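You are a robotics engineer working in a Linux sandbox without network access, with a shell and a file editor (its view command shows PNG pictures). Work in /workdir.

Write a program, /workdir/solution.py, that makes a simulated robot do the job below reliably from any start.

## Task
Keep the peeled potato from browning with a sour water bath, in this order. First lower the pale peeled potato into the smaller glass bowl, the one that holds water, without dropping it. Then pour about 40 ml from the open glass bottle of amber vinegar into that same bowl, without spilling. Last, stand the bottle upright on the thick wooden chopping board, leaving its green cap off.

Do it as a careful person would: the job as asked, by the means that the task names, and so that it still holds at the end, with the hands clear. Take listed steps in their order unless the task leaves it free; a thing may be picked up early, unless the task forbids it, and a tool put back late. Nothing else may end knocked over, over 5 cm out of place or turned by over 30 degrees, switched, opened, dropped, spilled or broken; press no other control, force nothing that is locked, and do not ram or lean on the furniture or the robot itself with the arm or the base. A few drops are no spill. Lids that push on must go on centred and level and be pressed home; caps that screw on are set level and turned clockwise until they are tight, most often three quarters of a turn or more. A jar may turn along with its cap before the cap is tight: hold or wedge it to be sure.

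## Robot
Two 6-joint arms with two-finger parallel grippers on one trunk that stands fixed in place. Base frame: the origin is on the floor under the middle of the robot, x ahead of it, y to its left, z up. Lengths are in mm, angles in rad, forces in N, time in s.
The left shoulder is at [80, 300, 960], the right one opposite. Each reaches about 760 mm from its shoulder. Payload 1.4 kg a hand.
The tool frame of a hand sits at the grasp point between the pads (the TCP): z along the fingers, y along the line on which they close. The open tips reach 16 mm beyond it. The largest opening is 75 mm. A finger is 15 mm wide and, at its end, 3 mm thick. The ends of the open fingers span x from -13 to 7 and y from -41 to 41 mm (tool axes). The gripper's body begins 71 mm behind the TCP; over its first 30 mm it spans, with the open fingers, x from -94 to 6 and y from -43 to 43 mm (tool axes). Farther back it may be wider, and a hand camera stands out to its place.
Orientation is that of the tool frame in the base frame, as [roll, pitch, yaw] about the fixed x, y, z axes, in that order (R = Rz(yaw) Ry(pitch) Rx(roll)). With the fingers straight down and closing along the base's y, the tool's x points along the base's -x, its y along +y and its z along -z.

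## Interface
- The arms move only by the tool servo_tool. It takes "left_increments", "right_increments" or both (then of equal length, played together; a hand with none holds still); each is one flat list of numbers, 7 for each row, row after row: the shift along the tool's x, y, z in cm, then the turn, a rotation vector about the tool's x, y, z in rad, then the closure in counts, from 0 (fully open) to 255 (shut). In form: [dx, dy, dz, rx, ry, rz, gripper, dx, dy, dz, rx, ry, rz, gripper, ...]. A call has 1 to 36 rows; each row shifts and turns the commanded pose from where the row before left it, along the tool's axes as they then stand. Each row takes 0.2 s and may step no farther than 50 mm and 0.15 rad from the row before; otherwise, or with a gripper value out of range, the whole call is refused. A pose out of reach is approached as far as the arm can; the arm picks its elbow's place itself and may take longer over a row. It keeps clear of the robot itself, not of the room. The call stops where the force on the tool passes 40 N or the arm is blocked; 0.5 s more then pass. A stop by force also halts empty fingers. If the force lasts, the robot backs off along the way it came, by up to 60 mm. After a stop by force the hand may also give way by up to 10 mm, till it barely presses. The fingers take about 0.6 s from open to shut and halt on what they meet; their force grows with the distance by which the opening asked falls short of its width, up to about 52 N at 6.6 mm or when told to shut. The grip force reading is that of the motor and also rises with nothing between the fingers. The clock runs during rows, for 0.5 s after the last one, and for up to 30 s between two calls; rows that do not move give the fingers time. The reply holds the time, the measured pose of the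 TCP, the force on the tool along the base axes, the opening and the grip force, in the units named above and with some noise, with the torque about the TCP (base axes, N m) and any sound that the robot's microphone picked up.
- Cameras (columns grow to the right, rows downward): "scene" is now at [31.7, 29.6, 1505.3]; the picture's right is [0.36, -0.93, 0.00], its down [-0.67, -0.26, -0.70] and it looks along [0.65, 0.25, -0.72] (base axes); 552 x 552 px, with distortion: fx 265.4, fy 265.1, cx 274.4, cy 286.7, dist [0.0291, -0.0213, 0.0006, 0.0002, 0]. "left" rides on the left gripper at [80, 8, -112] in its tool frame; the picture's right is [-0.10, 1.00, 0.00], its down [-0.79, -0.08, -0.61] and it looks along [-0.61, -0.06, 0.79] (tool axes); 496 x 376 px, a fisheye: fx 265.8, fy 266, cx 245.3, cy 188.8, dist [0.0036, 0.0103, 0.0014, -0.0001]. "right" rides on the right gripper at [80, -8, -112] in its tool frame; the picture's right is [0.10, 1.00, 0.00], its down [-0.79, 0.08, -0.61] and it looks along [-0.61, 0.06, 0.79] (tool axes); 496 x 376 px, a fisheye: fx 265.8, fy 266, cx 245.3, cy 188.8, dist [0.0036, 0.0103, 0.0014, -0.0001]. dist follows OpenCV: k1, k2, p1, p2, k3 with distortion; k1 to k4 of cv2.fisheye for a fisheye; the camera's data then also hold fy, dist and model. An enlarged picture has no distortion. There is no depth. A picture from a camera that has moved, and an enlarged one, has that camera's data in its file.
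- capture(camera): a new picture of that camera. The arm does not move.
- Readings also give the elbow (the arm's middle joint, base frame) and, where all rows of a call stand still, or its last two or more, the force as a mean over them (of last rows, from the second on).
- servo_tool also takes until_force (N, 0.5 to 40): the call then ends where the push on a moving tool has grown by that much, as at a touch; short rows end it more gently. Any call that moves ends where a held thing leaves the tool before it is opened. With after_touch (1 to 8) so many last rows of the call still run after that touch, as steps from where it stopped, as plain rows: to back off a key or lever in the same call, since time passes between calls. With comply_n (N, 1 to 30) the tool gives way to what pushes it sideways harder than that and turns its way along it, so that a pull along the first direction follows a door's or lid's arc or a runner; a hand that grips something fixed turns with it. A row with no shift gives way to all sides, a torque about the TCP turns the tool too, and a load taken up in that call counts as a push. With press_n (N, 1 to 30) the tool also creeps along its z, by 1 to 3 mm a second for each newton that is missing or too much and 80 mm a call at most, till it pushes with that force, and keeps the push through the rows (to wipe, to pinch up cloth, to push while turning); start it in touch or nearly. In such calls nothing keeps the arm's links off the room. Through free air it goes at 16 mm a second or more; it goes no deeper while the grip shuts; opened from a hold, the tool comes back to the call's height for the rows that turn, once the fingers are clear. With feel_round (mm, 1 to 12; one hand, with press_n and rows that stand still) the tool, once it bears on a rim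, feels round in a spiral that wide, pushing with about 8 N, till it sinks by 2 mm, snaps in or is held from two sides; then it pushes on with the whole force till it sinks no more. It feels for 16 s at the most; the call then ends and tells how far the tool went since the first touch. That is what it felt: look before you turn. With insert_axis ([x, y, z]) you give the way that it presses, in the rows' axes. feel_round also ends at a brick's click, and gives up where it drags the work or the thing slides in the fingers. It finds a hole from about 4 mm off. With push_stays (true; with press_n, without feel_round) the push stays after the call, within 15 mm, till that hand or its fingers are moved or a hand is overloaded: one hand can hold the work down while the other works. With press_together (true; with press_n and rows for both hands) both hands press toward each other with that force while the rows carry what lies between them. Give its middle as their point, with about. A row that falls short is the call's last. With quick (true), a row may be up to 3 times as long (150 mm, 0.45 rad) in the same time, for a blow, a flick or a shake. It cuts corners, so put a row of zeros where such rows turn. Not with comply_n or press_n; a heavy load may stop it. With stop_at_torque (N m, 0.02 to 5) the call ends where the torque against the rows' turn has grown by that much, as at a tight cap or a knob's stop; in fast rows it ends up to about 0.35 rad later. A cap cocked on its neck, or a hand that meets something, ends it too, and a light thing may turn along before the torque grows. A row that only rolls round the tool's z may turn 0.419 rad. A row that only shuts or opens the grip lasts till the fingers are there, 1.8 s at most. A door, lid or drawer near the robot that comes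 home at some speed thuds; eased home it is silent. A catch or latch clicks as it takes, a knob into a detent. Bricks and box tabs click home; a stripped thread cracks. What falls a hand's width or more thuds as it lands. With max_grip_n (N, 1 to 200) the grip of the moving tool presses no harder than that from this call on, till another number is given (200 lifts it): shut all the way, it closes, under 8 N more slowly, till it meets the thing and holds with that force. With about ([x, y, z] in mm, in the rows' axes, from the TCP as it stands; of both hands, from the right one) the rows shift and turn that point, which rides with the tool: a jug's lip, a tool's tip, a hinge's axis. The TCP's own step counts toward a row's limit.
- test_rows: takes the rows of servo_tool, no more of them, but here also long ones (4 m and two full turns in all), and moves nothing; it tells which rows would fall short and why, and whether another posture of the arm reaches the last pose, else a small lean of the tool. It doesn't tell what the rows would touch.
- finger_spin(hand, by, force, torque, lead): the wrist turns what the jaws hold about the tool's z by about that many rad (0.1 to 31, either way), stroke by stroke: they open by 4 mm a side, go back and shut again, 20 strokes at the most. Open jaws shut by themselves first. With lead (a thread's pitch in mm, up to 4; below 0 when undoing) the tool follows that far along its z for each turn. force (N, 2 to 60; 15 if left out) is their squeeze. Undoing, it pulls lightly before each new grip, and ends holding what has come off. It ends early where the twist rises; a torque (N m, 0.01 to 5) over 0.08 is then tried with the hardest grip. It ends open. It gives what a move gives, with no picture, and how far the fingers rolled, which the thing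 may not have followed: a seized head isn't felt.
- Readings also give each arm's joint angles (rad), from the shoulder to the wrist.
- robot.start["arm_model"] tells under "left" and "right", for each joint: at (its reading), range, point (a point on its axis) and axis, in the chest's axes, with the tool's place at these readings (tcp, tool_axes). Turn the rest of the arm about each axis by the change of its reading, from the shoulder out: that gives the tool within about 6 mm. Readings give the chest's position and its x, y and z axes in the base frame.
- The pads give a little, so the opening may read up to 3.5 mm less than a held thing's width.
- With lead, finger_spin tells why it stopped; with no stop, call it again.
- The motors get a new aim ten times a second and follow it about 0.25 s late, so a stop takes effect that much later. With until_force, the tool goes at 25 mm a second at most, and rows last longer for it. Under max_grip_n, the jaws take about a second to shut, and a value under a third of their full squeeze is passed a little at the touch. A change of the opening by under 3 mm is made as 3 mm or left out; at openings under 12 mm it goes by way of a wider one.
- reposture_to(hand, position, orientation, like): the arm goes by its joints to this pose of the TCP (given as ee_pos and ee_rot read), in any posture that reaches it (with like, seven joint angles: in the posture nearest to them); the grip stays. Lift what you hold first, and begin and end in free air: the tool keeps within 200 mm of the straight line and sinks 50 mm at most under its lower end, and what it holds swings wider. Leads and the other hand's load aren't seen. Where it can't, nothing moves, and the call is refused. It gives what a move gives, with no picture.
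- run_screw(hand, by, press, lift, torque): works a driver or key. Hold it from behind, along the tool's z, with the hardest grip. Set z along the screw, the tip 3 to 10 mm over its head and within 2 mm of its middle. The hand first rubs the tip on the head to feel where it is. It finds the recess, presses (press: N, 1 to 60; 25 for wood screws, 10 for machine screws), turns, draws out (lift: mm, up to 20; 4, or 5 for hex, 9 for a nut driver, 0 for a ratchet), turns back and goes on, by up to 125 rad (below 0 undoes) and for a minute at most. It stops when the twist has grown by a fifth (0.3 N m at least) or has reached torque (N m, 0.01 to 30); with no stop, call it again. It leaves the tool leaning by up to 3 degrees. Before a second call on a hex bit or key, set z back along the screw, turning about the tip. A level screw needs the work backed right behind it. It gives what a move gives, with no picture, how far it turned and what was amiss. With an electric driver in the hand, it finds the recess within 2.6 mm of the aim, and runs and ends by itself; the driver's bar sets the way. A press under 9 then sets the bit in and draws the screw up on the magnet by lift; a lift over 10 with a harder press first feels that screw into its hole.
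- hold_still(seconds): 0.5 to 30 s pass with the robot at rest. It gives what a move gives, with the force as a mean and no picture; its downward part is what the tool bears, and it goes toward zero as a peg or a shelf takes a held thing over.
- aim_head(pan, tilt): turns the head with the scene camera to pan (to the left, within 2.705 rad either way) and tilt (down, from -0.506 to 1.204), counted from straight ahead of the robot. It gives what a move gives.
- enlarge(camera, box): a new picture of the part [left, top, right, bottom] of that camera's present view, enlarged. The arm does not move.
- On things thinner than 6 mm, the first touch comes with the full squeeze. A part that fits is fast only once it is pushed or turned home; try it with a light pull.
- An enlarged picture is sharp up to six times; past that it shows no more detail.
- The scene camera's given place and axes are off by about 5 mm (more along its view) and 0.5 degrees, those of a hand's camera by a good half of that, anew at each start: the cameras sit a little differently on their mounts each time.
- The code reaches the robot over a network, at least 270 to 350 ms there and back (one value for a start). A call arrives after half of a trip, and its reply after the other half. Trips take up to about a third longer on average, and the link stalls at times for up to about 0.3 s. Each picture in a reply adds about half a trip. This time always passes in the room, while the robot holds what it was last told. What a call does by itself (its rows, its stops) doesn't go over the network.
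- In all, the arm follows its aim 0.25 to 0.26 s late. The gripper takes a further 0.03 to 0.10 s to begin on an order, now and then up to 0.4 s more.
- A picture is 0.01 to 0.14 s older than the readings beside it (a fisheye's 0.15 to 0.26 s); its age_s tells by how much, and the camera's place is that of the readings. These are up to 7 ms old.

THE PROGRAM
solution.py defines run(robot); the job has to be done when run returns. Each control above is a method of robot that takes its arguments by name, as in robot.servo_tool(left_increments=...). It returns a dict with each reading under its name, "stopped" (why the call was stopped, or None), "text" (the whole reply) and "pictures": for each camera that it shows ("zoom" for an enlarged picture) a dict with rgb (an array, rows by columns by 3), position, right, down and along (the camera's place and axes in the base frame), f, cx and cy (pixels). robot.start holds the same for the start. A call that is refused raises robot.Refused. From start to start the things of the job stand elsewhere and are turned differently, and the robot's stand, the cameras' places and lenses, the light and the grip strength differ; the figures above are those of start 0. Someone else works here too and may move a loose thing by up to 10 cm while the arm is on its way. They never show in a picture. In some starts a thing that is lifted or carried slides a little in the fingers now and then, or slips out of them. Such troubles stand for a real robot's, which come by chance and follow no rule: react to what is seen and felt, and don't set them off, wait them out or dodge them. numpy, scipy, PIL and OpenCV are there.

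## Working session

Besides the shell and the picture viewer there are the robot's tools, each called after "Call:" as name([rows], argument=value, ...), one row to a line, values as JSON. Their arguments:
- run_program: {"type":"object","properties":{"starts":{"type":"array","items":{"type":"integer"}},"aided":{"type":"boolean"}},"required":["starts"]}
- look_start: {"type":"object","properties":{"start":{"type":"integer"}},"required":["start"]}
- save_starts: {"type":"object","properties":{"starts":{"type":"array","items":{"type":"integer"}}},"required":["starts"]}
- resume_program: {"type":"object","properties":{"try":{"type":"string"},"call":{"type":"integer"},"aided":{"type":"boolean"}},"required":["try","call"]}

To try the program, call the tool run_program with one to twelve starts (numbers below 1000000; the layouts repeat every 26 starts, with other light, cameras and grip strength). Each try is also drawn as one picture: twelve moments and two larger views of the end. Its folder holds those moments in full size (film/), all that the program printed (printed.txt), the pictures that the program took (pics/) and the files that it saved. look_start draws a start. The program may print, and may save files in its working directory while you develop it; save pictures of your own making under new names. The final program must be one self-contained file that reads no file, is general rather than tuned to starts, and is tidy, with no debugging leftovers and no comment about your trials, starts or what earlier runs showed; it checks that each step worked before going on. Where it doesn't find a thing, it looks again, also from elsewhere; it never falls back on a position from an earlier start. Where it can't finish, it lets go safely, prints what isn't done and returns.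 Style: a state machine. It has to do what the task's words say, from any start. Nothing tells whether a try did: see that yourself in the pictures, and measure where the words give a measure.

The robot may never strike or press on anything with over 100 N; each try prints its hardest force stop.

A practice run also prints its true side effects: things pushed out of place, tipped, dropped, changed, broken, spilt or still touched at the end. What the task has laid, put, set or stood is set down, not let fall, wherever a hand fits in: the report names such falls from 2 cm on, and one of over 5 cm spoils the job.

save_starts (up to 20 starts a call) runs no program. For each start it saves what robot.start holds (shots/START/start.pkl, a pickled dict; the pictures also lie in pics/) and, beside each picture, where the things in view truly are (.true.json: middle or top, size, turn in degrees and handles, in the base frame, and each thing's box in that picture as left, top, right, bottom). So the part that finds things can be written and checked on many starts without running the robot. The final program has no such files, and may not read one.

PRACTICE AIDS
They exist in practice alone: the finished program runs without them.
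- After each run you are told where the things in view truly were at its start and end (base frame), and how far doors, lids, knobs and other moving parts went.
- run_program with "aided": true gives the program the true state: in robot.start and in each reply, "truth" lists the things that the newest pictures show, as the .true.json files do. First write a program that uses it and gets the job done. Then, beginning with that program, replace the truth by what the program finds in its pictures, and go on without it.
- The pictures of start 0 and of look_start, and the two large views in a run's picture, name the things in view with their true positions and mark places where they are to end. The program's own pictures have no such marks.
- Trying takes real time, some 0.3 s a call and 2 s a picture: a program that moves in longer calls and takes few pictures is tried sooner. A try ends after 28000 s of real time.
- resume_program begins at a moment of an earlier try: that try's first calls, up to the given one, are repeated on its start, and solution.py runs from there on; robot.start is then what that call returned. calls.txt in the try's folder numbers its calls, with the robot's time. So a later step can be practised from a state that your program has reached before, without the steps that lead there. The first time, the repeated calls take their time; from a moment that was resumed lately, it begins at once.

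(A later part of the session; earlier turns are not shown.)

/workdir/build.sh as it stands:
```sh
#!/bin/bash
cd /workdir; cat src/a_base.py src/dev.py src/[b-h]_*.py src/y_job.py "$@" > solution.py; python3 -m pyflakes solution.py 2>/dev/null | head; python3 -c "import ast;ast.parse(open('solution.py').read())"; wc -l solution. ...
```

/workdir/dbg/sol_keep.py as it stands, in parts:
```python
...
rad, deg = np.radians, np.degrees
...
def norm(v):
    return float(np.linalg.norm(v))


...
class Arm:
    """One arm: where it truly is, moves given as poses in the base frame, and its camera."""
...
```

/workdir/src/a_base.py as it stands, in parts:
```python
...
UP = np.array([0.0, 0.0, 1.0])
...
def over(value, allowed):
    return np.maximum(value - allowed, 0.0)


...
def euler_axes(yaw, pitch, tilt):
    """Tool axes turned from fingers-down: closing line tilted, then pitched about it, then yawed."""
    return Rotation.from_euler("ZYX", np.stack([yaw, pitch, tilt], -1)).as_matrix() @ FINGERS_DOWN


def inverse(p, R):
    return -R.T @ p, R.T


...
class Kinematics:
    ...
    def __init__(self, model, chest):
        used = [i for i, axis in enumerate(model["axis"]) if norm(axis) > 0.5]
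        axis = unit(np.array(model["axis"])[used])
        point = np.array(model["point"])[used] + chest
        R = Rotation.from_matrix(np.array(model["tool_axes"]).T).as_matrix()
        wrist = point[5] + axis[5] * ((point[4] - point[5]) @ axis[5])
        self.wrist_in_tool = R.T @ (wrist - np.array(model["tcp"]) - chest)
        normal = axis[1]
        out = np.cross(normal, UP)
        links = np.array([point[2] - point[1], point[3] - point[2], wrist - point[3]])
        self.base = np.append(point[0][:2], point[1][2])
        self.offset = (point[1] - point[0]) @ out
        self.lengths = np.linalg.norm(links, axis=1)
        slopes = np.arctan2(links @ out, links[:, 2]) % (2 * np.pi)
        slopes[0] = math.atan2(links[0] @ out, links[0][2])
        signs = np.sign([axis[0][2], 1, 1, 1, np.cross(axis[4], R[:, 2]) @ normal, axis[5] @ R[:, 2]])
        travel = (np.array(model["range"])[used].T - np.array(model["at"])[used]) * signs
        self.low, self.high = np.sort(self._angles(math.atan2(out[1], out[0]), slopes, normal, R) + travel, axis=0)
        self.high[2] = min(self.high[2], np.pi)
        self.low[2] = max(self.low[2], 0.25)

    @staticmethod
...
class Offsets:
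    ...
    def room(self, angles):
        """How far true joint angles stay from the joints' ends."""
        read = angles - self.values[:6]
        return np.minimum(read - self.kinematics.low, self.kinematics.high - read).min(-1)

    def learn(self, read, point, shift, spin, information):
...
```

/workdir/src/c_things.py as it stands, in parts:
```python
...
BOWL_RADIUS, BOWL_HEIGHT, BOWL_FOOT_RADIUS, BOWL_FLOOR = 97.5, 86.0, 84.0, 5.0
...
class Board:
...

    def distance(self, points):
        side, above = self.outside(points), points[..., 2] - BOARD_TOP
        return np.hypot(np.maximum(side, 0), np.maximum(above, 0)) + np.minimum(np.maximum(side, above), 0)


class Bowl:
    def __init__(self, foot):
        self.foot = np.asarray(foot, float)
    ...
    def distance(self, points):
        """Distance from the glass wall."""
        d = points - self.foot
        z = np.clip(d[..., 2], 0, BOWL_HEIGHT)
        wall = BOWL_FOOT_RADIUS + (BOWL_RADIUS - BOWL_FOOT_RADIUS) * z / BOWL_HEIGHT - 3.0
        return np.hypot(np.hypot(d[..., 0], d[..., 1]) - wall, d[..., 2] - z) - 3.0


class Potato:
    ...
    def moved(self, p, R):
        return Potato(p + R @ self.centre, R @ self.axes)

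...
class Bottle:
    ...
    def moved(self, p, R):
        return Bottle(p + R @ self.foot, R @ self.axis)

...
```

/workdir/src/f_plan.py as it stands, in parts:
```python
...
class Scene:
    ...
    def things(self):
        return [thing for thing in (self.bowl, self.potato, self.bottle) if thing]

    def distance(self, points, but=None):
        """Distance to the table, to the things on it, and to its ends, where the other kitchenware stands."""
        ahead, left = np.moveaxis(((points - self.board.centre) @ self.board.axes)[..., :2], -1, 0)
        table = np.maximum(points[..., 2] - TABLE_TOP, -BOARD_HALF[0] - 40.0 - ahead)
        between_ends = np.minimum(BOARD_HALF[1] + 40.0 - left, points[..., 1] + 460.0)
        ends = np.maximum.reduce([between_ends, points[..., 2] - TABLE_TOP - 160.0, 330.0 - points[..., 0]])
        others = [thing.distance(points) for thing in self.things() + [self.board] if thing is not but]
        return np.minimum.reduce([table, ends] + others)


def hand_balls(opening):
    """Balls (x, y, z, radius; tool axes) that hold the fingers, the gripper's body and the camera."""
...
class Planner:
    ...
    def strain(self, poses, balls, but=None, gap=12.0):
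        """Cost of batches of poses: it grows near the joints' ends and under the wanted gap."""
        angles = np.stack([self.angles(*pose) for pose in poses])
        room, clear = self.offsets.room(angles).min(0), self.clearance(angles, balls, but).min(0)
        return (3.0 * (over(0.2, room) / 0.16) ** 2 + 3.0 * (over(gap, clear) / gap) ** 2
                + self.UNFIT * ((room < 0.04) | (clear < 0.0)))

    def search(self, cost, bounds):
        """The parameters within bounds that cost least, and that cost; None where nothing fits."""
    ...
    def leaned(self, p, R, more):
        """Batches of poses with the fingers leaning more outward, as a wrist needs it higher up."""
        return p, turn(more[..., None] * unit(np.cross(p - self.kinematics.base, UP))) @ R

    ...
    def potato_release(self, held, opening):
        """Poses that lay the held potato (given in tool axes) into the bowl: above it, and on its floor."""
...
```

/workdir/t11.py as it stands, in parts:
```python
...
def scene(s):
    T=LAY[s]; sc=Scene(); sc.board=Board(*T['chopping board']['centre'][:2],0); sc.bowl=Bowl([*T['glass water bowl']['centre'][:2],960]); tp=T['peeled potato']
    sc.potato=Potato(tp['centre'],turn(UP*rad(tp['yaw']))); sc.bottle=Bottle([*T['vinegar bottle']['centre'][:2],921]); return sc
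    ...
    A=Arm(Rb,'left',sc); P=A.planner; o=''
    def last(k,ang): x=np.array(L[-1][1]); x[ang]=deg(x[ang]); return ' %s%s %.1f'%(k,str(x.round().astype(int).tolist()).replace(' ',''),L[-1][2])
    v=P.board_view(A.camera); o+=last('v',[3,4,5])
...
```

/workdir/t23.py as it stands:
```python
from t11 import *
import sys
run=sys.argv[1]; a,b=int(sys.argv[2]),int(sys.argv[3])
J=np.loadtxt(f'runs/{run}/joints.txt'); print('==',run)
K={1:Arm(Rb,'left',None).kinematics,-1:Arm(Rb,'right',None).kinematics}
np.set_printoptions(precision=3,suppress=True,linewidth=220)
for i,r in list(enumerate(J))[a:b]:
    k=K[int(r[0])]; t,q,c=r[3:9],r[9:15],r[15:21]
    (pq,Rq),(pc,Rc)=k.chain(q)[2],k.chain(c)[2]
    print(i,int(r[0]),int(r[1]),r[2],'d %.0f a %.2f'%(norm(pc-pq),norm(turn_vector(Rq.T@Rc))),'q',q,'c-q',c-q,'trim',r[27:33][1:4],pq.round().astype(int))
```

```bash
cd /workdir && python3 t23.py 013_start0 0 200 | cut -c1-200 | awk 'NR==1 || $4>5 || $4<0' | head -70; grep -n "" runs/013_start7/log.txt | cut -c1-230 | tail -30
```

```text
== 013_start0
13 1 12 -2.0 d 15 a 0.05 q [-0.083  0.504  0.952  1.176  0.027 -0.042] c-q [ 0.003  0.01   0.016  0.024 -0.003  0.003] trim [ 0.006 -0.001  0.007] [536 263 989]
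27 1 8 6.7 d 64 a 0.20 q [-0.798  0.402  1.377  0.229  0.364 -0.132] c-q [ 0.001 -0.036 -0.036 -0.124  0.012  0.002] trim [-0.008  0.003 -0.004] [ 491  -64 1013]
28 1 10 6.7 d 72 a 0.23 q [-0.835  0.268  1.329  0.434  0.395 -0.151] c-q [-0.002 -0.07  -0.021 -0.131  0.019 -0.007] trim [-0.008  0.003 -0.004] [ 458  -53 1067]
29 1 8 6.7 d 69 a 0.22 q [-0.933  0.049  1.235  0.759  0.483 -0.198] c-q [ 0.001 -0.053 -0.062 -0.096  0.02  -0.006] trim [-0.008  0.003 -0.004] [ 387  -25 1154]
30 1 23 6.7 d 57 a 0.20 q [ 0.327  0.085  1.2    0.711 -0.294  0.157] c-q [ 0.005 -0.028 -0.029 -0.142 -0.027  0.008] trim [-0.008  0.003 -0.004] [ 529  415 1158]
31 1 9 6.7 d 27 a 0.10 q [ 0.264  0.352  0.737  1.575 -0.155  0.306] c-q [-0.003 -0.013 -0.051 -0.038 -0.005  0.008] trim [-0.008  0.003 -0.004] [ 457  394 1092]
33 1 13 6.7 d 73 a 0.23 q [0.092 0.009 1.625 0.246 0.259 0.963] c-q [ 0.001 -0.059 -0.021 -0.161  0.018  0.037] trim [-0.008  0.003 -0.004] [ 532  421 1115]
34 1 9 6.7 d 61 a 0.20 q [ 0.047  0.008  1.759 -0.002  0.381  1.296] c-q [-0.002 -0.029 -0.028 -0.157  0.019  0.041] trim [-0.008  0.003 -0.004] [ 530  423 1122]
35 1 8 6.7 d 60 a 0.20 q [ 0.034  0.025  1.813 -0.125  0.415  1.437] c-q [-0.001 -0.029 -0.032 -0.147  0.014  0.037] trim [-0.008  0.003 -0.004] [ 532  423 1122]
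36 1 2 6.7 d 60 a 0.20 q [ 0.034  0.025  1.813 -0.124  0.415  1.437] c-q [-0.001 -0.029 -0.032 -0.148  0.014  0.037] trim [-0.008  0.003 -0.004] [ 532  423 1121]
37 1 7 6.7 d 79 a 0.23 q [0.09  0.005 1.65  0.221 0.267 0.965] c-q [ 0.008 -0.054 -0.054 -0.128  0.004  0.023] trim [-0.008  0.003 -0.004] [ 531  422 1112]
38 1 13 6.7 d 25 a 0.10 q [ 0.262  0.364  0.717  1.581 -0.156  0.306] c-q [ 0.005 -0.025 -0.031 -0.044 -0.011 -0.004] trim [-0.008  0.003 -0.004] [ 460  394 1093]
39 1 13 6.7 d 74 a 0.23 q [0.096 0.009 1.628 0.241 0.258 0.964] c-q [-0.003 -0.059 -0.024 -0.157  0.019  0.036] trim [-0.008  0.003 -0.004] [ 532  423 1115]
40 1 10 6.7 d 61 a 0.20 q [ 0.045  0.013  1.769 -0.026  0.384  1.318] c-q [-0.003 -0.03  -0.029 -0.152  0.022  0.04 ] trim [-0.008  0.003 -0.004] [ 532  423 1121]
41 1 8 6.7 d 60 a 0.20 q [ 0.033  0.03   1.816 -0.137  0.42   1.455] c-q [-0.002 -0.031 -0.026 -0.155  0.013  0.043] trim [-0.008  0.003 -0.004] [ 532  424 1122]
42 1 9 6.7 d 60 a 0.20 q [ 0.033  0.03   1.817 -0.137  0.42   1.455] c-q [-0.001 -0.031 -0.027 -0.154  0.013  0.043] trim [-0.008  0.003 -0.004] [ 532  423 1122]
43 1 7 6.7 d 79 a 0.23 q [0.09  0.006 1.647 0.223 0.267 0.961] c-q [ 0.008 -0.056 -0.051 -0.13   0.004  0.026] trim [-0.008  0.003 -0.004] [ 531  422 1112]
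44 1 13 6.7 d 25 a 0.10 q [ 0.261  0.361  0.724  1.573 -0.154  0.299] c-q [ 0.007 -0.022 -0.038 -0.036 -0.013  0.003] trim [-0.008  0.003 -0.004] [ 460  394 1093]
45 1 13 6.7 d 74 a 0.23 q [0.094 0.006 1.632 0.238 0.254 0.959] c-q [-0.002 -0.056 -0.028 -0.154  0.022  0.04 ] trim [-0.008  0.003 -0.004] [ 532  422 1115]
46 1 10 6.7 d 61 a 0.20 q [ 0.042  0.018  1.777 -0.045  0.39   1.339] c-q [-0.001 -0.031 -0.03  -0.15   0.021  0.04 ] trim [-0.008  0.003 -0.004] [ 532  423 1120]
47 1 8 6.7 d 59 a 0.20 q [ 0.031  0.035  1.82  -0.158  0.423  1.476] c-q [-0.001 -0.033 -0.023 -0.153  0.012  0.042] trim [-0.008  0.003 -0.004] [ 533  423 1123]
48 1 10 6.7 d 60 a 0.20 q [ 0.03   0.035  1.821 -0.157  0.425  1.475] c-q [-0.    -0.034 -0.024 -0.154  0.011  0.043] trim [-0.008  0.003 -0.004] [ 533  423 1122]
49 1 8 6.7 d 78 a 0.23 q [0.092 0.006 1.648 0.218 0.263 0.962] c-q [ 0.006 -0.056 -0.052 -0.126  0.008  0.025] trim [-0.008  0.003 -0.004] [ 531  422 1112]
50 1 13 6.7 d 25 a 0.09 q [ 0.26   0.359  0.725  1.57  -0.151  0.301] c-q [ 0.007 -0.02  -0.039 -0.034 -0.016  0.001] trim [-0.008  0.003 -0.004] [ 460  394 1093]
51 1 13 6.7 d 72 a 0.22 q [0.095 0.01  1.628 0.232 0.259 0.963] c-q [-0.002 -0.059 -0.024 -0.148  0.018  0.036] trim [-0.008  0.003 -0.004] [ 533  423 1117]
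52 1 10 6.7 d 59 a 0.19 q [ 0.04   0.019  1.779 -0.062  0.395  1.348] c-q [-0.001 -0.032 -0.027 -0.144  0.019  0.044] trim [-0.008  0.003 -0.004] [ 533  423 1122]
53 1 8 6.7 d 58 a 0.19 q [ 0.029  0.036  1.824 -0.173  0.425  1.494] c-q [ 0.001 -0.032 -0.021 -0.153  0.013  0.043] trim [-0.008  0.003 -0.004] [ 534  422 1124]
54 1 5 6.7 d 58 a 0.19 q [ 0.029  0.036  1.826 -0.174  0.425  1.494] c-q [ 0.001 -0.032 -0.022 -0.151  0.013  0.043] trim [-0.008  0.003 -0.004] [ 533  422 1124]
55 1 8 6.7 d 76 a 0.22 q [0.093 0.003 1.647 0.217 0.263 0.962] c-q [ 0.006 -0.053 -0.05  -0.124  0.008  0.025] trim [-0.008  0.003 -0.004] [ 531  422 1114]
56 1 13 6.7 d 23 a 0.09 q [ 0.26   0.37   0.704  1.581 -0.154  0.302] c-q [ 0.008 -0.031 -0.018 -0.045 -0.013 -0.   ] trim [-0.008  0.003 -0.004] [ 462  394 1094]
58 1 9 6.7 d 58 a 0.21 q [ 0.327 -0.49   1.884  0.571 -0.012  0.034] c-q [ 0.009 -0.035 -0.031 -0.141 -0.006 -0.004] trim [-0.008  0.003 -0.004] [ 391  412 1104]
59 1 6 6.7 d 58 a 0.20 q [ 0.328 -0.5    1.99   0.472 -0.013  0.034] c-q [ 0.008 -0.037 -0.031 -0.136 -0.005 -0.004] trim [-0.008  0.003 -0.004] [ 392  412 1080]
60 1 2 6.7 d 57 a 0.20 q [ 0.331 -0.498  1.99   0.475 -0.017  0.035] c-q [ 0.007 -0.033 -0.031 -0.135 -0.005 -0.002] trim [-0.003  0.003 -0.001] [ 391  412 1079]
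61 1 2 6.7 d 55 a 0.19 q [ 0.331 -0.498  1.991  0.474 -0.017  0.035] c-q [ 0.008 -0.029 -0.032 -0.132 -0.005  0.001] trim [0.001 0.003 0.001] [ 391  413 1078]
62 1 8 6.7 d 56 a 0.19 q [ 0.334 -0.5    2.103  0.364 -0.019  0.038] c-q [ 0.005 -0.028 -0.032 -0.133 -0.003 -0.002] trim [0.001 0.003 0.001] [ 391  413 1050]
63 1 12 -2.0 d 18 a 0.06 q [ 0.33  -0.496  2.102  0.373 -0.015  0.04 ] c-q [ 0.009  0.004  0.018  0.033 -0.007 -0.004] trim [0.001 0.003 0.001] [ 391  413 1048]
392:right_finger_force: 0.0
393:right_joint angles: [-0.719, -0.035, 0.0, 1.531, 1.332, 1.522, -0.147]
394:right_elbow: [68.2, -307.0, 1223.9]
395:left joints allow a turn about the tool's z of: [1.92, -2.094]
396:chest position: [-0.1, -0 stopped in row 2 (left hand): the arm was blocked; the commanded pose is now the measured one
397:SETBACK the left arm was stopped
398:STATE give_up
399:plan [-170.0, -342.41, -0.0] 0.0
400:route 0.025 0.035
401:  move l 6 [ 416.9 -111.7 1015.5] err [ -6.3   7.6 -44.1] [5.8 4.9 0. ] w 64.8 t 330.2
402:time_s: 332.0
403:left_ee_pos: [414.5, -116.3, 1013.6]
404:left_ee_rot: [3.044, 1.035, 2.169]
405:left_contact_force: [-0.2, 0.3, -1.3]
406:left_moment: [-0.07, -0.1, -0.03]
407:left_gripper_width: 64.8
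408:left_finger_force: 57.8
409:left_joint angles: [0.873, 0.358, 0.0, 1.588, 0.159, 1.583, -0.051]
410:left_elbow: [132.1, 213.9, 1207.1]
411:right_ee_pos: [274.4, -485.3, 1060.1]
412:right_ee_rot: [3.14, 0.318, 2.578]
413:right_contact_force: [-0.2, 0.1, -0.5]
414:right_moment: [0.0, -0.01, 0.02]
415:right_gripper_width: 74.9
416:right_finger_force: 0.1
417:right_joint angles: [-0.719, -0.035, 0.0, 1.531, 1.332, 1.522, -0.147]
418:right_elbow: [68.2, -307.0, 1223.9]
419:left joints allow a turn about the tool's z of: [1.92, -2.094]
420:chest position: [-0.0, -0 stopped in row 2 (left hand): the arm was blocked; the commanded pose is now the measured one
421:STATE report
```

```bash
cd /workdir && cat > t25.py <<'E'
from t11 import *
for s in range(26):
    sc=scene(s); p=sc.potato; b=sc.bowl
    ends=p.centre+np.outer([-27,27],p.axes[:,0])
    gap=np.linalg.norm((ends-b.foot)[:,:2],axis=1).min()-27-97.5
    w=p.centre-[80,300,0]
    print('%2d'%s,'board',sc.board.centre[:2].round(),'bowl',b.foot[:2].round(),'r %.0f'%norm((b.foot-[80,300,0])[:2]),'pot',p.centre.round(),'yaw %.0f'%deg(p.yaw),'rel %.0f'%((deg(p.yaw-math.atan2(w[1],w[0]))+90)%180-90),'r %.0f'%norm(w[:2]),'gap %.0f'%gap,'bottle',sc.bottle.foot[:2].round(),'r %.0f'%norm((sc.bottle.foot-[80,300,0])[:2]),'rR %.0f'%norm((sc.bottle.foot-[80,-300,0])[:2]))
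E
python3 t25.py; head -c 1500 runs/013_start3/calls.txt; grep -n -i "reach" -r runs/01[3789]_start3/*.txt | cut -c1-300 | head; python3 -c "
import pickle;L=pickle.load(open('layouts.pkl','rb'))
for k,v in L[3].items(): print(k,{a:b for a,b in v.items() if a in('centre','size','yaw','top')})"
```

```text
 0 board [540. 278.] bowl [540. 268.] r 461 pot [513. 108. 983.] yaw 173 rel 17 r 474 gap 39 bottle [475. -62.] r 536 rR 461
 1 board [590. 178.] bowl [590. 168.] r 527 pot [513. -15. 983.] yaw 179 rel 35 r 535 gap 66 bottle [ 624. -146.] r 703 rR 565
 2 board [590. 228.] bowl [590. 218.] r 517 pot [572.  62. 983.] yaw 0 rel 26 r 547 gap 32 bottle [ 526. -140.] r 627 rR 474
 3 board [540. 278.] bowl [540. 268.] r 461 pot [523.  99. 983.] yaw -89 rel -65 r 486 gap 19 bottle [676. -74.] r 704 rR 637
 4 board [590. 228.] bowl [590. 218.] r 517 pot [528.  54. 983.] yaw 22 rel 51 r 511 gap 34 bottle [734. -92.] r 762 rR 686
 5 board [590. 228.] bowl [590. 218.] r 517 pot [588.  49. 983.] yaw 12 rel 38 r 567 gap 41 bottle [478. -98.] r 563 rR 446
 6 board [590. 228.] bowl [590. 218.] r 517 pot [557.  69. 983.] yaw 6 rel 32 r 530 gap 22 bottle [485. -93.] r 564 rR 455
 7 board [590. 228.] bowl [590. 218.] r 517 pot [434. 141. 983.] yaw -84 rel -60 r 388 gap 42 bottle [652. -89.] r 692 rR 610
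 8 board [590. 278.] bowl [590. 268.] r 511 pot [603. 105. 983.] yaw 167 rel 7 r 558 gap 33 bottle [ 552. -100.] r 619 rR 513
 9 board [590. 228.] bowl [590. 218.] r 517 pot [544.  43. 983.] yaw -4 rel 25 r 530 gap 53 bottle [728. -56.] r 739 rR 692
10 board [590. 228.] bowl [590. 218.] r 517 pot [536.  49. 983.] yaw 88 rel -63 r 521 gap 27 bottle [ 710. -104.] r 748 rR 660
11 board [590. 178.] bowl [590. 168.] r 527 pot [609.   0. 983.] yaw -15 rel 15 r 608 gap 37 bottle [ 660. -104.] r 707 rR 612
12 board [590. 278.] bowl [590. 268.] r 511 pot [551.  99. 983.] yaw 86 rel -71 r 512 gap 22 bottle [ 572. -170.] r 680 rR 509
13 board [590. 228.] bowl [590. 218.] r 517 pot [414. 120. 983.] yaw -73 rel -45 r 379 gap 73 bottle [ 575. -124.] r 652 rR 525
14 board [590. 228.] bowl [590. 218.] r 517 pot [541.  44. 983.] yaw 5 rel 34 r 527 gap 49 bottle [ 516. -107.] r 596 rR 477
15 board [590. 228.] bowl [590. 218.] r 517 pot [527.  43. 983.] yaw -159 rel 51 r 516 gap 45 bottle [715. -46.] r 723 rR 684
16 board [640. 278.] bowl [640. 268.] r 561 pot [591. 112. 983.] yaw -178 rel 22 r 544 gap 32 bottle [578. -51.] r 609 rR 557
17 board [540. 278.] bowl [540. 268.] r 461 pot [522.  93. 983.] yaw -150 rel 55 r 488 gap 37 bottle [697. -38.] r 704 rR 670
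18 board [540. 278.] bowl [540. 268.] r 461 pot [528. 104. 983.] yaw -24 rel -0 r 489 gap 33 bottle [552.   4.] r 557 rR 561
19 board [590. 228.] bowl [590. 218.] r 517 pot [618.  74. 983.] yaw -172 rel 31 r 584 gap 23 bottle [ 610. -109.] r 669 rR 563
20 board [590. 228.] bowl [590. 218.] r 517 pot [431. 114. 983.] yaw -115 rel -87 r 397 gap 43 bottle [ 549. -139.] r 642 rR 496
21 board [590. 228.] bowl [590. 218.] r 517 pot [405. 120. 983.] yaw -81 rel -52 r 372 gap 78 bottle [585. -80.] r 632 rR 551
22 board [540. 228.] bowl [540. 218.] r 467 pot [505.  47. 983.] yaw 135 rel -14 r 495 gap 37 bottle [ 507. -122.] r 600 rR 463
23 board [540. 278.] bowl [540. 268.] r 461 pot [461.  85. 983.] yaw 169 rel 18 r 437 gap 71 bottle [584.  -7.] r 590 rR 583
24 board [590. 278.] bowl [590. 268.] r 511 pot [428. 116. 983.] yaw -163 rel 45 r 394 gap 74 bottle [480. -65.] r 542 rR 464
25 board [540. 278.] bowl [540. 268.] r 461 pot [535. 100. 983.] yaw 18 rel 42 r 497 gap 36 bottle [418. -44.] r 482 rR 424
1 2.5 s servo_tool
2 5.1 s servo_tool
3 6.7 s aim_head
4 7.1 s capture
5 7.7 s enlarge
6 9.9 s enlarge
7 11.2 s enlarge
8 14.7 s servo_tool
9 15.0 s capture
10 20.3 s servo_tool
11 20.6 s capture
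12 22.9 s servo_tool
13 24.2 s servo_tool
14 25.4 s servo_tool
15 26.7 s servo_tool
16 27.9 s servo_tool
17 29.7 s hold_still
18 31.1 s hold_still
19 32.8 s servo_tool
20 34.4 s servo_tool
21 37.5 s servo_tool
22 40.0 s servo_tool
23 42.0 s hold_still
24 43.3 s hold_still
25 47.9 s servo_tool
26 48.2 s capture
27 48.8 s enlarge
28 50.6 s enlarge
29 51.6 s enlarge
30 55.1 s servo_tool
31 55.4 s capture
32 60.4 s servo_tool
33 61.7 s servo_tool
34 63.0 s servo_tool
35 64.2 s servo_tool
36 64.5 s capture
37 67.2 s servo_tool
38 68.5 s servo_tool
39 69.7 s servo_tool
40 70.0 s capture
41 72.7 s servo_tool
42 73.9 s servo_tool
43 75.2 s servo_tool
44 76.4 s servo_tool
45 79.5 s servo_tool
46 81.9 s servo_tool
47 84.6 s servo_tool
48 91.2 s servo_tool
49 92.4 s servo_tool
50 93.6 s servo_tool
51 94.9 s servo_tool
52 95.2 s capture
53 96.1 s enlarge
54 98.9 s servo_tool
55 100.1 s servo_tool
56 101.3 s servo_tool
57 102.5 s servo_tool
58 103.6 s servo_tool
59 103.9 s capture
60 106.3 s servo_tool
61 109.6 s servo_tool
62 111.2 s servo_tool
63 113.3 s servo_tool
64 113.6 s capture
65 116.6 s servo_tool
66 121.0 s servo_tool
67 122.3 s servo_tool
68 122.6 s capture
69 123.2 s enlarge
70 125.0 s enlarge
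71 126.2 s enlarge
72 132.6 s servo_tool
73 132.9 s capture
74 139.0 s servo_tool
75 142.0 runs/017_start3/log.txt:1:['stopped', 'text', 'time_s', 'left_ee_pos', 'left_ee_rot', 'left_contact_force', 'left_moment', 'left_gripper_width', 'left_finger_force', 'left_joint angles', 'left_elbow', 'left hand out of reach, approached as far as the arm can', 'right_ee_pos', 'right_ee_rot', 'right_
runs/017_start3/log.txt:11:left hand out of reach, approached as far as the arm can: row 3 (row 3: joint 4 at its end (1 is at the shoulder); short by 33.0 mm and 0.087 rad)
peeled potato {'centre': [523.0, 99.0, 983.0], 'size': [108.0, 54.0, 47.0], 'yaw': -89.0}
glass water bowl {'centre': [540.0, 268.0, 1003.0], 'size': [195.0, 195.0, 86.0], 'yaw': 90.0}
vinegar bottle {'centre': [676.0, -74.0, 1038.0], 'size': [66.0, 66.0, 233.0], 'yaw': 145.0}
chopping board {'centre': [540.0, 278.0, 940.0], 'size': [440.0, 429.0, 40.0], 'yaw': 90.0}
saucepan lid {'centre': [442.0, -602.0, 1035.0], 'size': [180.0, 180.0, 58.0], 'yaw': -70.0}
saucepan {'centre': [470.0, -680.0, 969.0], 'size': [344.0, 178.0, 97.0], 'yaw': -70.0}
potato {'centre': [625.0, 616.0, 992.0], 'size': [105.0, 62.0, 56.0], 'yaw': 46.0}
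```

```bash
cd /workdir && time python3 t15.py 2>&1 | grep -v "^    " | cut -c1-200; cut -c1-200 runs/013_start3/log.txt | grep -v "^left\|^right\|^chest\|^time" | head -50
```

```text
 0 g[0,0,-33,3,2,6] 0.9 r0.3 b[15,67,90] 0.3
 1 g[0,-1,-42,-3,1,9] 1.4 r1.0 b[16,76,86] 13.1 RB[0,67,90] 0.0 rel[-170,-326,-1] 0.4 b[1,67,90] 0.0
 2 g[0,0,-47,5,1,8] 1.7 r1.0 b[11,67,90] 0.1
 3 g[-1,1,-34,6,4,13] 1.7 r0.2 b[3,75,89] 7.4 RB[0,67,90] 0.0 rel[-170,-351,0] 0.0 b[0,67,90] 0.0
 4 g[-1,-1,-36,-3,2,13] 1.5 r0.9 b[7,76,86] 194.7 RB[0,71,89] 1.7 rel[-170,-345,0] 0.0 b[0,67,90] 0.0
 5 g[-1,-1,-48,-4,0,10] 1.8 r1.1 b[15,67,90] 0.3
 6 g[0,1,-48,6,1,8] 1.8 r1.2 b[17,67,90] 0.4
 7 g[0,1,24,-1,2,8] 0.6 r8.7 b[17,74,88] 5.8
 8 g[0,1,-45,9,3,9] 1.9 r1.0 b[4,67,90] 0.0
 9 g[0,-1,-41,-2,1,7] 1.3 r0.9 b[13,76,86] 170.5 RB[0,72,88] 3.1 rel[-170,-345,0] 0.0 b[0,67,90] 0.0
10 g[0,7,-21,17,9,23] 5.9 r1.1 b[6,76,86] 169.6 RB[0,67,90] 0.0 rel[-170,-345,0] 0.0 b[0,67,90] 0.0
11 g[-1,3,-52,5,3,13] 2.6 r1.1 b[0,76,95] 121.8 RB[0,67,90] 0.0 rel[-170,-326,-1] 0.4 b[1,67,90] 0.0
12 g[0,-3,-33,13,9,17] 3.8 r0.4 b[0,69,89] 0.3
13 g[0,1,-26,1,1,6] 0.6 r1.1 b[13,67,90] 0.2
14 g[-1,-1,-38,-5,3,10] 1.4 r0.8 b[14,67,90] 0.2
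15 g[0,-1,-41,-4,1,10] 1.5 r0.9 b[18,76,86] 153.8 RB[0,70,89] 1.1 rel[-170,-345,0] 0.0 b[0,67,90] 0.0
16 g[0,0,-44,-2,1,6] 1.4 r2.2 b[11,67,90] 0.1
17 g[0,0,-41,-5,1,7] 1.3 r0.6 b[11,76,88] 9.6 RB[0,67,90] 0.0 rel[-170,-351,0] 0.0 b[0,67,90] 0.0
18 g[-1,2,-42,9,4,0] 1.7 r0.4 b[28,67,90] 1.0
19 g[0,-2,-56,14,6,14] 6.6 r1.5 b[15,68,90] 0.4
20 g[0,-1,-1,9,5,15] 1.7 r3.8 b[11,67,90] 0.1
21 g[-1,0,-23,5,0,7] 0.6 r1.3 b[23,67,90] 0.7
22 g[1,-1,-33,2,1,7] 0.9 r0.5 b[18,67,90] 0.4
23 g[0,-1,-26,0,0,5] 0.5 r0.4 b[24,67,90] 0.7
24 g[1,0,-25,-1,1,7] 0.6 r1.0 b[6,67,90] 0.0
25 g[-1,-1,-37,-3,2,8] 1.2 r0.4 b[14,67,90] 0.3
STATE clear_view
  move l 9 [ 266.5  480.6 1058.3] err [ 1.5  0.6 -1.7] [-0.2  0.3 -0.3] w 74.9 t 2.5
  move r 9 [ 265.9 -479.2 1060.9] err [0.9 0.8 0.9] [ 0.  -0.3  0.3] w 74.9 t 5.1
STATE survey
find board (np.float64(40.16709130743272), (np.float64(525.0), np.float64(280.0), np.float64(0.0)), np.float64(0.4717666169653814))
board [518.5 268.2   0. ] 0.465
bowl [528.3 261.8] 0.758 0.14
potato [514.6  91.8   1.6] 0.719 0.868
bottle [663.9 -76.  917.3] 0.882 0.885 0.695
STATE pick_potato
plan [353.0, 274.26, 1101.3, 0.09, 0.45, -0.01] -5.686
route 0.152 0.0
  move l 10 [ 355.2  273.8 1099.4] err [ 2.2 -0.5 -1.9] [-0.2  0.3  0.2] w 74.9 t 14.7
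mount [-4.9  1.6  4. ] 0.764
locate 142 132 0.195 [-4.5  0.5  1.3] [ 0.8  4.9 -1.4]
plan [0.89, 0.0, -0.65, 0.02, -1.21, 0.26] 1.688
route 0.046 0.09
  move l 18 [ 514.3  129.3 1047.5] err [1.8 2.1 2.1] [ 0.1 -0.9  0.4] w 74.9 t 20.3
potato [514.1  88.3   1.5] 0.48 0.632
potato at [-0.5 -3.5  0. ] -0.683 175.861
  move l 5 [ 532.   109.5 1010.6] err [19.4 -4.4 -2.3] [-1.3 -4.2  0.3] w 74.9 t 22.9
  move l 2 [ 540.9  106.6 1025.8] err [28.3 -7.4 12.9] [-2.1 -7.7  0.2] w 74.9 t 24.2
  move l 2 [ 536.6  107.1 1015.9] err [24.  -6.8  3. ] [-1.6 -5.6  0.2] w 74.9 t 25.4
  move l 2 [ 537.5  106.7 1018.7] err [24.9 -7.2  5.9] [-1.7 -6.1  0.2] w 74.9 t 26.7
  move l 2 [ 544.9  104.8 1024.1] err [32.3 -9.1 11.3] [-2.2 -8.3 -0.1] w 74.9 t 27.9
SETBACK the left arm fell short
STATE recover
  move l 6 [ 519.1  118.2 1031.4] err [  6.6  -9.  -14. ] [ 1.5  1.9 -0.2] w 74.9 t 32.8
route 0.131 0.12
  move l 23 [ 517.5  137.9 1052. ] err [ 252.5 -342.1   -8. ] [  -3.6  -26.2 -116.9] w 74.9 t 34.4
  move l 11 [ 609.7  253.8 1044.1] err [ 344.7 -226.2  -15.9] [ -6.8 -34.3 -52.1] w 74.2 t 37.5
SETBACK the left arm was stopped
STATE recover
route 0.275 0.155
  move l 18 [ 258.1  475.4 1067.9] err [-6.9 -4.6  7.9] [0.  4.1 0.5] w 74.9 t 47.9
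STATE survey
find board (np.float64(47.29035889584088), (np.float64(525.0), np.float64(280.0), np.float64(0.0)), np.float64(0.5222571528832645))
board [518.3 270.6   0. ] 0.449
bowl [513.7 407.5] 0.779 0.128
potato [517.4  84.3   1.3] 0.687 0.862
bottle [663.2 -75.9 917.9] 0.785 0.876 0.693
STATE pick_potato
plan [357.5, 266.29, 1104.26, 0.01, 0.4, -0.05] -5.962
route 0.181 0.0
  move l 10 [ 357.3  264.6 1103.8] err [-0.3 -1.7 -0.4] [-0.5  4.4  1. ] w 74.9 t 55.1
locate 158 149 0.17 [-0.3  1.   1.2] [-0.1  0.2 -0.1]
plan [-0.38, 0.06, 0.47, -0.14, 4.73, 0.19] 1.704
route 0.0 0.0
  move l 17 [ 514.9  114.5 1047. ] err [ 1.7 -0.2 -8.5] [-0.5  3.7  1.3] w 74.9 t 60.4
  move l 2 [ 513.8  114.3 1044.1] err [  0.6  -0.4 -11.4] [-0.3  3.4  0.6] w 74.9 t 61.7
real	0m31.944s
user	0m30.057s
sys	0m2.078s
```

```bash
cd /workdir && mkdir -p old && cp -r src old/src_v1 && python3 - <<'E'
import re
def sub(f,a,b,cnt=1):
    s=open(f).read(); assert s.count(a)>=1,(f,a); 
    if cnt==1: assert s.count(a)==1,(f,a,s.count(a))
    open(f,'w').write(s.replace(a,b))
# kinematics
sub('src/a_base.py','''        self.high[2] = min(self.high[2], np.pi)
        self.low[2] = max(self.low[2], 0.25)
''','''        self.low[2], self.high[2] = max(self.low[2], 0.1), min(self.high[2], np.pi)
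''')
sub('src/a_base.py','''        """How far true joint angles stay from the joints' ends."""
        read = angles - self.values[:6]
        return np.minimum(read - self.kinematics.low, self.kinematics.high - read).min(-1)
''','''        """How far true joint angles stay from the joints' ends, and the elbow from being nearly straight."""
        read = angles - self.values[:6]
        return np.minimum(read - self.kinematics.low - [0, 0, 0.2, 0, 0, 0], self.kinematics.high - read).min(-1)
''')
sub('src/c_things.py','''    def distance(self, points):
        """Distance from the glass wall."""
        d = points - self.foot
        z = np.clip(d[..., 2], 0, BOWL_HEIGHT)
        wall = BOWL_FOOT_RADIUS + (BOWL_RADIUS - BOWL_FOOT_RADIUS) * z / BOWL_HEIGHT - 3.0
        return np.hypot(np.hypot(d[..., 0], d[..., 1]) - wall, d[..., 2] - z) - 3.0
''','''    def distance(self, points, hollow=False):
        """Distance from the bowl as a solid, or from its glass wall alone."""
        d = points - self.foot
        z = np.clip(d[..., 2], 0, BOWL_HEIGHT)
        wall = BOWL_FOOT_RADIUS + (BOWL_RADIUS - BOWL_FOOT_RADIUS) * z / BOWL_HEIGHT - 3.0
        side = np.hypot(d[..., 0], d[..., 1]) - wall
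        return np.hypot(side if hollow else over(side, 0.0), d[..., 2] - z) - 3.0
''')
sub('src/f_plan.py','''        others = [thing.distance(points) for thing in self.things() + [self.board] if thing is not but]
        return np.minimum.reduce([table, ends] + others)
''','''        others = [thing.distance(points) for thing in (self.board, self.potato, self.bottle) if thing and thing is not but]
        return np.minimum.reduce([table, ends, self.bowl.distance(points, hollow=but is self.bowl)] + others)
''')
E
cat > t26.py <<'E'
from t11 import *
def grasp(self, pitches):
        potato = self.scene.potato
        def poses(trials):
            side, skew, pitch, tilt, short, more = trials.T
            R = euler_axes(potato.yaw + np.pi * (side > 0) + skew, pitch, tilt)
            p = potato.centre - short[..., None] * R[..., 2]
            return [self.leaned(p - 60.0 * R[..., 2] + 15.0 * UP, R, more / 2), (p-38*R[...,2],R), (p, R), self.leaned(p + (BOWL_HEIGHT + 20.0) * UP, R, more)]
        def cost(trials):
            before, near, grasp, lifted = poses(trials)
            return (self.strain([grasp], hand_balls(75.0), potato, 6.0) + self.strain([before, near, lifted], hand_balls(75.0), potato)
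                    + ((trials[:, 1:] / [0.15, 0.7, 0.3, 8.0, 0.3]) ** 2).sum(-1))
        found = self.search(cost, [(-1, 1), (-0.45, 0.45), pitches, (-0.6, 0.6), (-3, 9), (0, 0.6)])
        return found and poses(found[0])
for s in range(26):
    sc=scene(s); L=[]; dv.log=lambda *a:L.append(a); o='%2d'%s
    def last(k,ang): x=np.array(L[-1][1]); x[ang]=deg(x[ang]); return (' %s%s %.1f'%(k,str(x[1:].round().astype(int).tolist()).replace(' ',''),L[-1][2])).ljust(30)
    A=Arm(Rb,'left',sc); P=A.planner; B=Arm(Rb,'right',sc)
    g=grasp(P,(-1.2,-0.1)); o+=last('g',[1,2,3,5])
    if g: held=sc.potato.moved(*inverse(*g[1])); pp=sc.potato; sc.potato=sc.bowl; 
    if g: 
        sc.potato=None
        P.strain=lambda poses,balls,but=None,gap=12.0,f=P.strain: f(poses,balls,sc.bowl,gap)
        r=P.potato_release(held,72.); o+=' r%.1f'%L[-1][2]; sc.potato=pp; del P.strain
    else: o+='     '
    g=grasp(P,(-1.2,1.2)); o+=last('free',[1,2,3,5])
    g=grasp(B.planner,(-1.2,1.2)); o+=last('R',[1,2,3,5])
    print(o)
E
python3 t26.py
```

```text
 0 g[-1,-36,3,3,4] 1.0           r0.1 free[0,-34,3,2,6] 1.0         R[1,-53,9,3,12] 2.7          
 1 g[-1,-44,-2,1,9] 1.5          r0.7 free[0,-45,-1,0,8] 1.5        R[1,-38,5,0,8] 1.2           
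 2 g[0,-50,5,1,6] 1.8            r1.0 free[1,-50,5,1,7] 1.8         R[1,-54,7,4,11] 2.7          
 3 g[-4,-18,15,9,21] 4.6         r0.7 free[3,-17,15,9,14] 3.5       R[-2,-56,-7,1,12] 2.7        
 4 g[-1,-43,-3,1,10] 1.5         r0.7 free[0,-41,-3,2,10] 1.6       R[0,-46,1,2,10] 1.7          
 5 g[-1,-49,-3,1,10] 1.9         r1.0 free[-2,-47,-3,1,11] 1.9      R[1,-53,-1,2,16] 2.7         
 6 g[0,-52,5,1,3] 1.8            r1.1 free[1,-52,5,0,5] 1.9         R[1,-52,6,3,11] 2.3          
 7 g[1,-29,3,3,9] 0.9            r0.8 free[-1,21,-3,3,8] 0.8        R[-1,-50,-3,0,12] 2.1        
 8 g[3,-49,7,1,6] 2.1            r0.8 free[2,-45,9,4,9] 2.2         R[11,-54,27,7,14] 9.8        
 9 g[-1,-42,-1,1,7] 1.3          r0.6 free[-1,-39,-2,2,10] 1.4      R[1,-52,6,1,9] 2.1           
10 g[13,-40,18,6,6] 6.7          r0.5 free[11,-24,17,8,14] 6.3      R[-2,-49,-8,4,14] 2.6        
11 g[2,-53,7,4,13] 2.8           r1.3 free[-1,-54,8,9,11] 3.7       R[2,-53,10,4,12] 2.9         
12 g[5,-18,19,9,24] 7.1          r1.7 free[-10,-66,-30,5,7] 8.0     R[-2,-58,-7,1,13] 2.9        
13 g[0,-28,1,1,6] 0.6            r0.9 free[1,-26,1,1,7] 0.6         R[-1,-50,-5,1,10] 2.1        
14 g[-1,-44,-1,0,7] 1.4          r0.7 free[0,-39,-3,3,10] 1.5       R[1,-49,3,0,9] 1.8           
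15 g[-1,-45,-2,1,9] 1.6          r0.8 free[-1,-44,-3,1,10] 1.6      R[0,-46,1,0,8] 1.5           
16 g[-1,-44,-1,1,9] 1.4          r1.5 free[-1,-44,-2,1,7] 1.4       R[11,-56,19,6,18] 7.0        
17 g[-1,-40,-2,1,10] 1.4         r0.2 free[-1,-40,-2,1,10] 1.4      R[0,-48,1,1,10] 1.8          
18 g[3,-45,8,3,2] 1.9            r0.3 free[2,-43,9,5,0] 2.0         R[9,-53,15,7,13] 4.8         
19 g[-7,-54,17,6,16] 6.9         r1.4 free[-5,-55,15,6,14] 6.9      R[13,-58,20,5,18] 7.5        
20 g[1,-6,11,7,11] 2.0           r3.4 free[1,0,11,7,11] 1.9         R[-1,-44,-1,1,6] 1.3         
21 g[0,-25,3,0,7] 0.6            r1.2 free[1,-25,4,1,6] 0.6         R[-1,-39,-7,1,12] 1.6        
22 g[1,-28,2,2,13] 1.2           r0.3 free[0,-28,2,2,13] 1.2        R[6,-53,17,6,13] 4.5         
23 g[0,-26,1,1,6] 0.6            r0.3 free[-1,-28,1,0,4] 0.6        R[1,-44,10,0,10] 1.9         
24 g[-1,-27,-1,1,6] 0.6          r0.9 free[-1,-28,-1,1,6] 0.6       R[1,-44,2,1,8] 1.5           
25 g[0,-39,-2,1,8] 1.2           r0.2 free[-1,-37,-2,2,9] 1.2       R[0,-52,-1,-1,12] 2.2        
```

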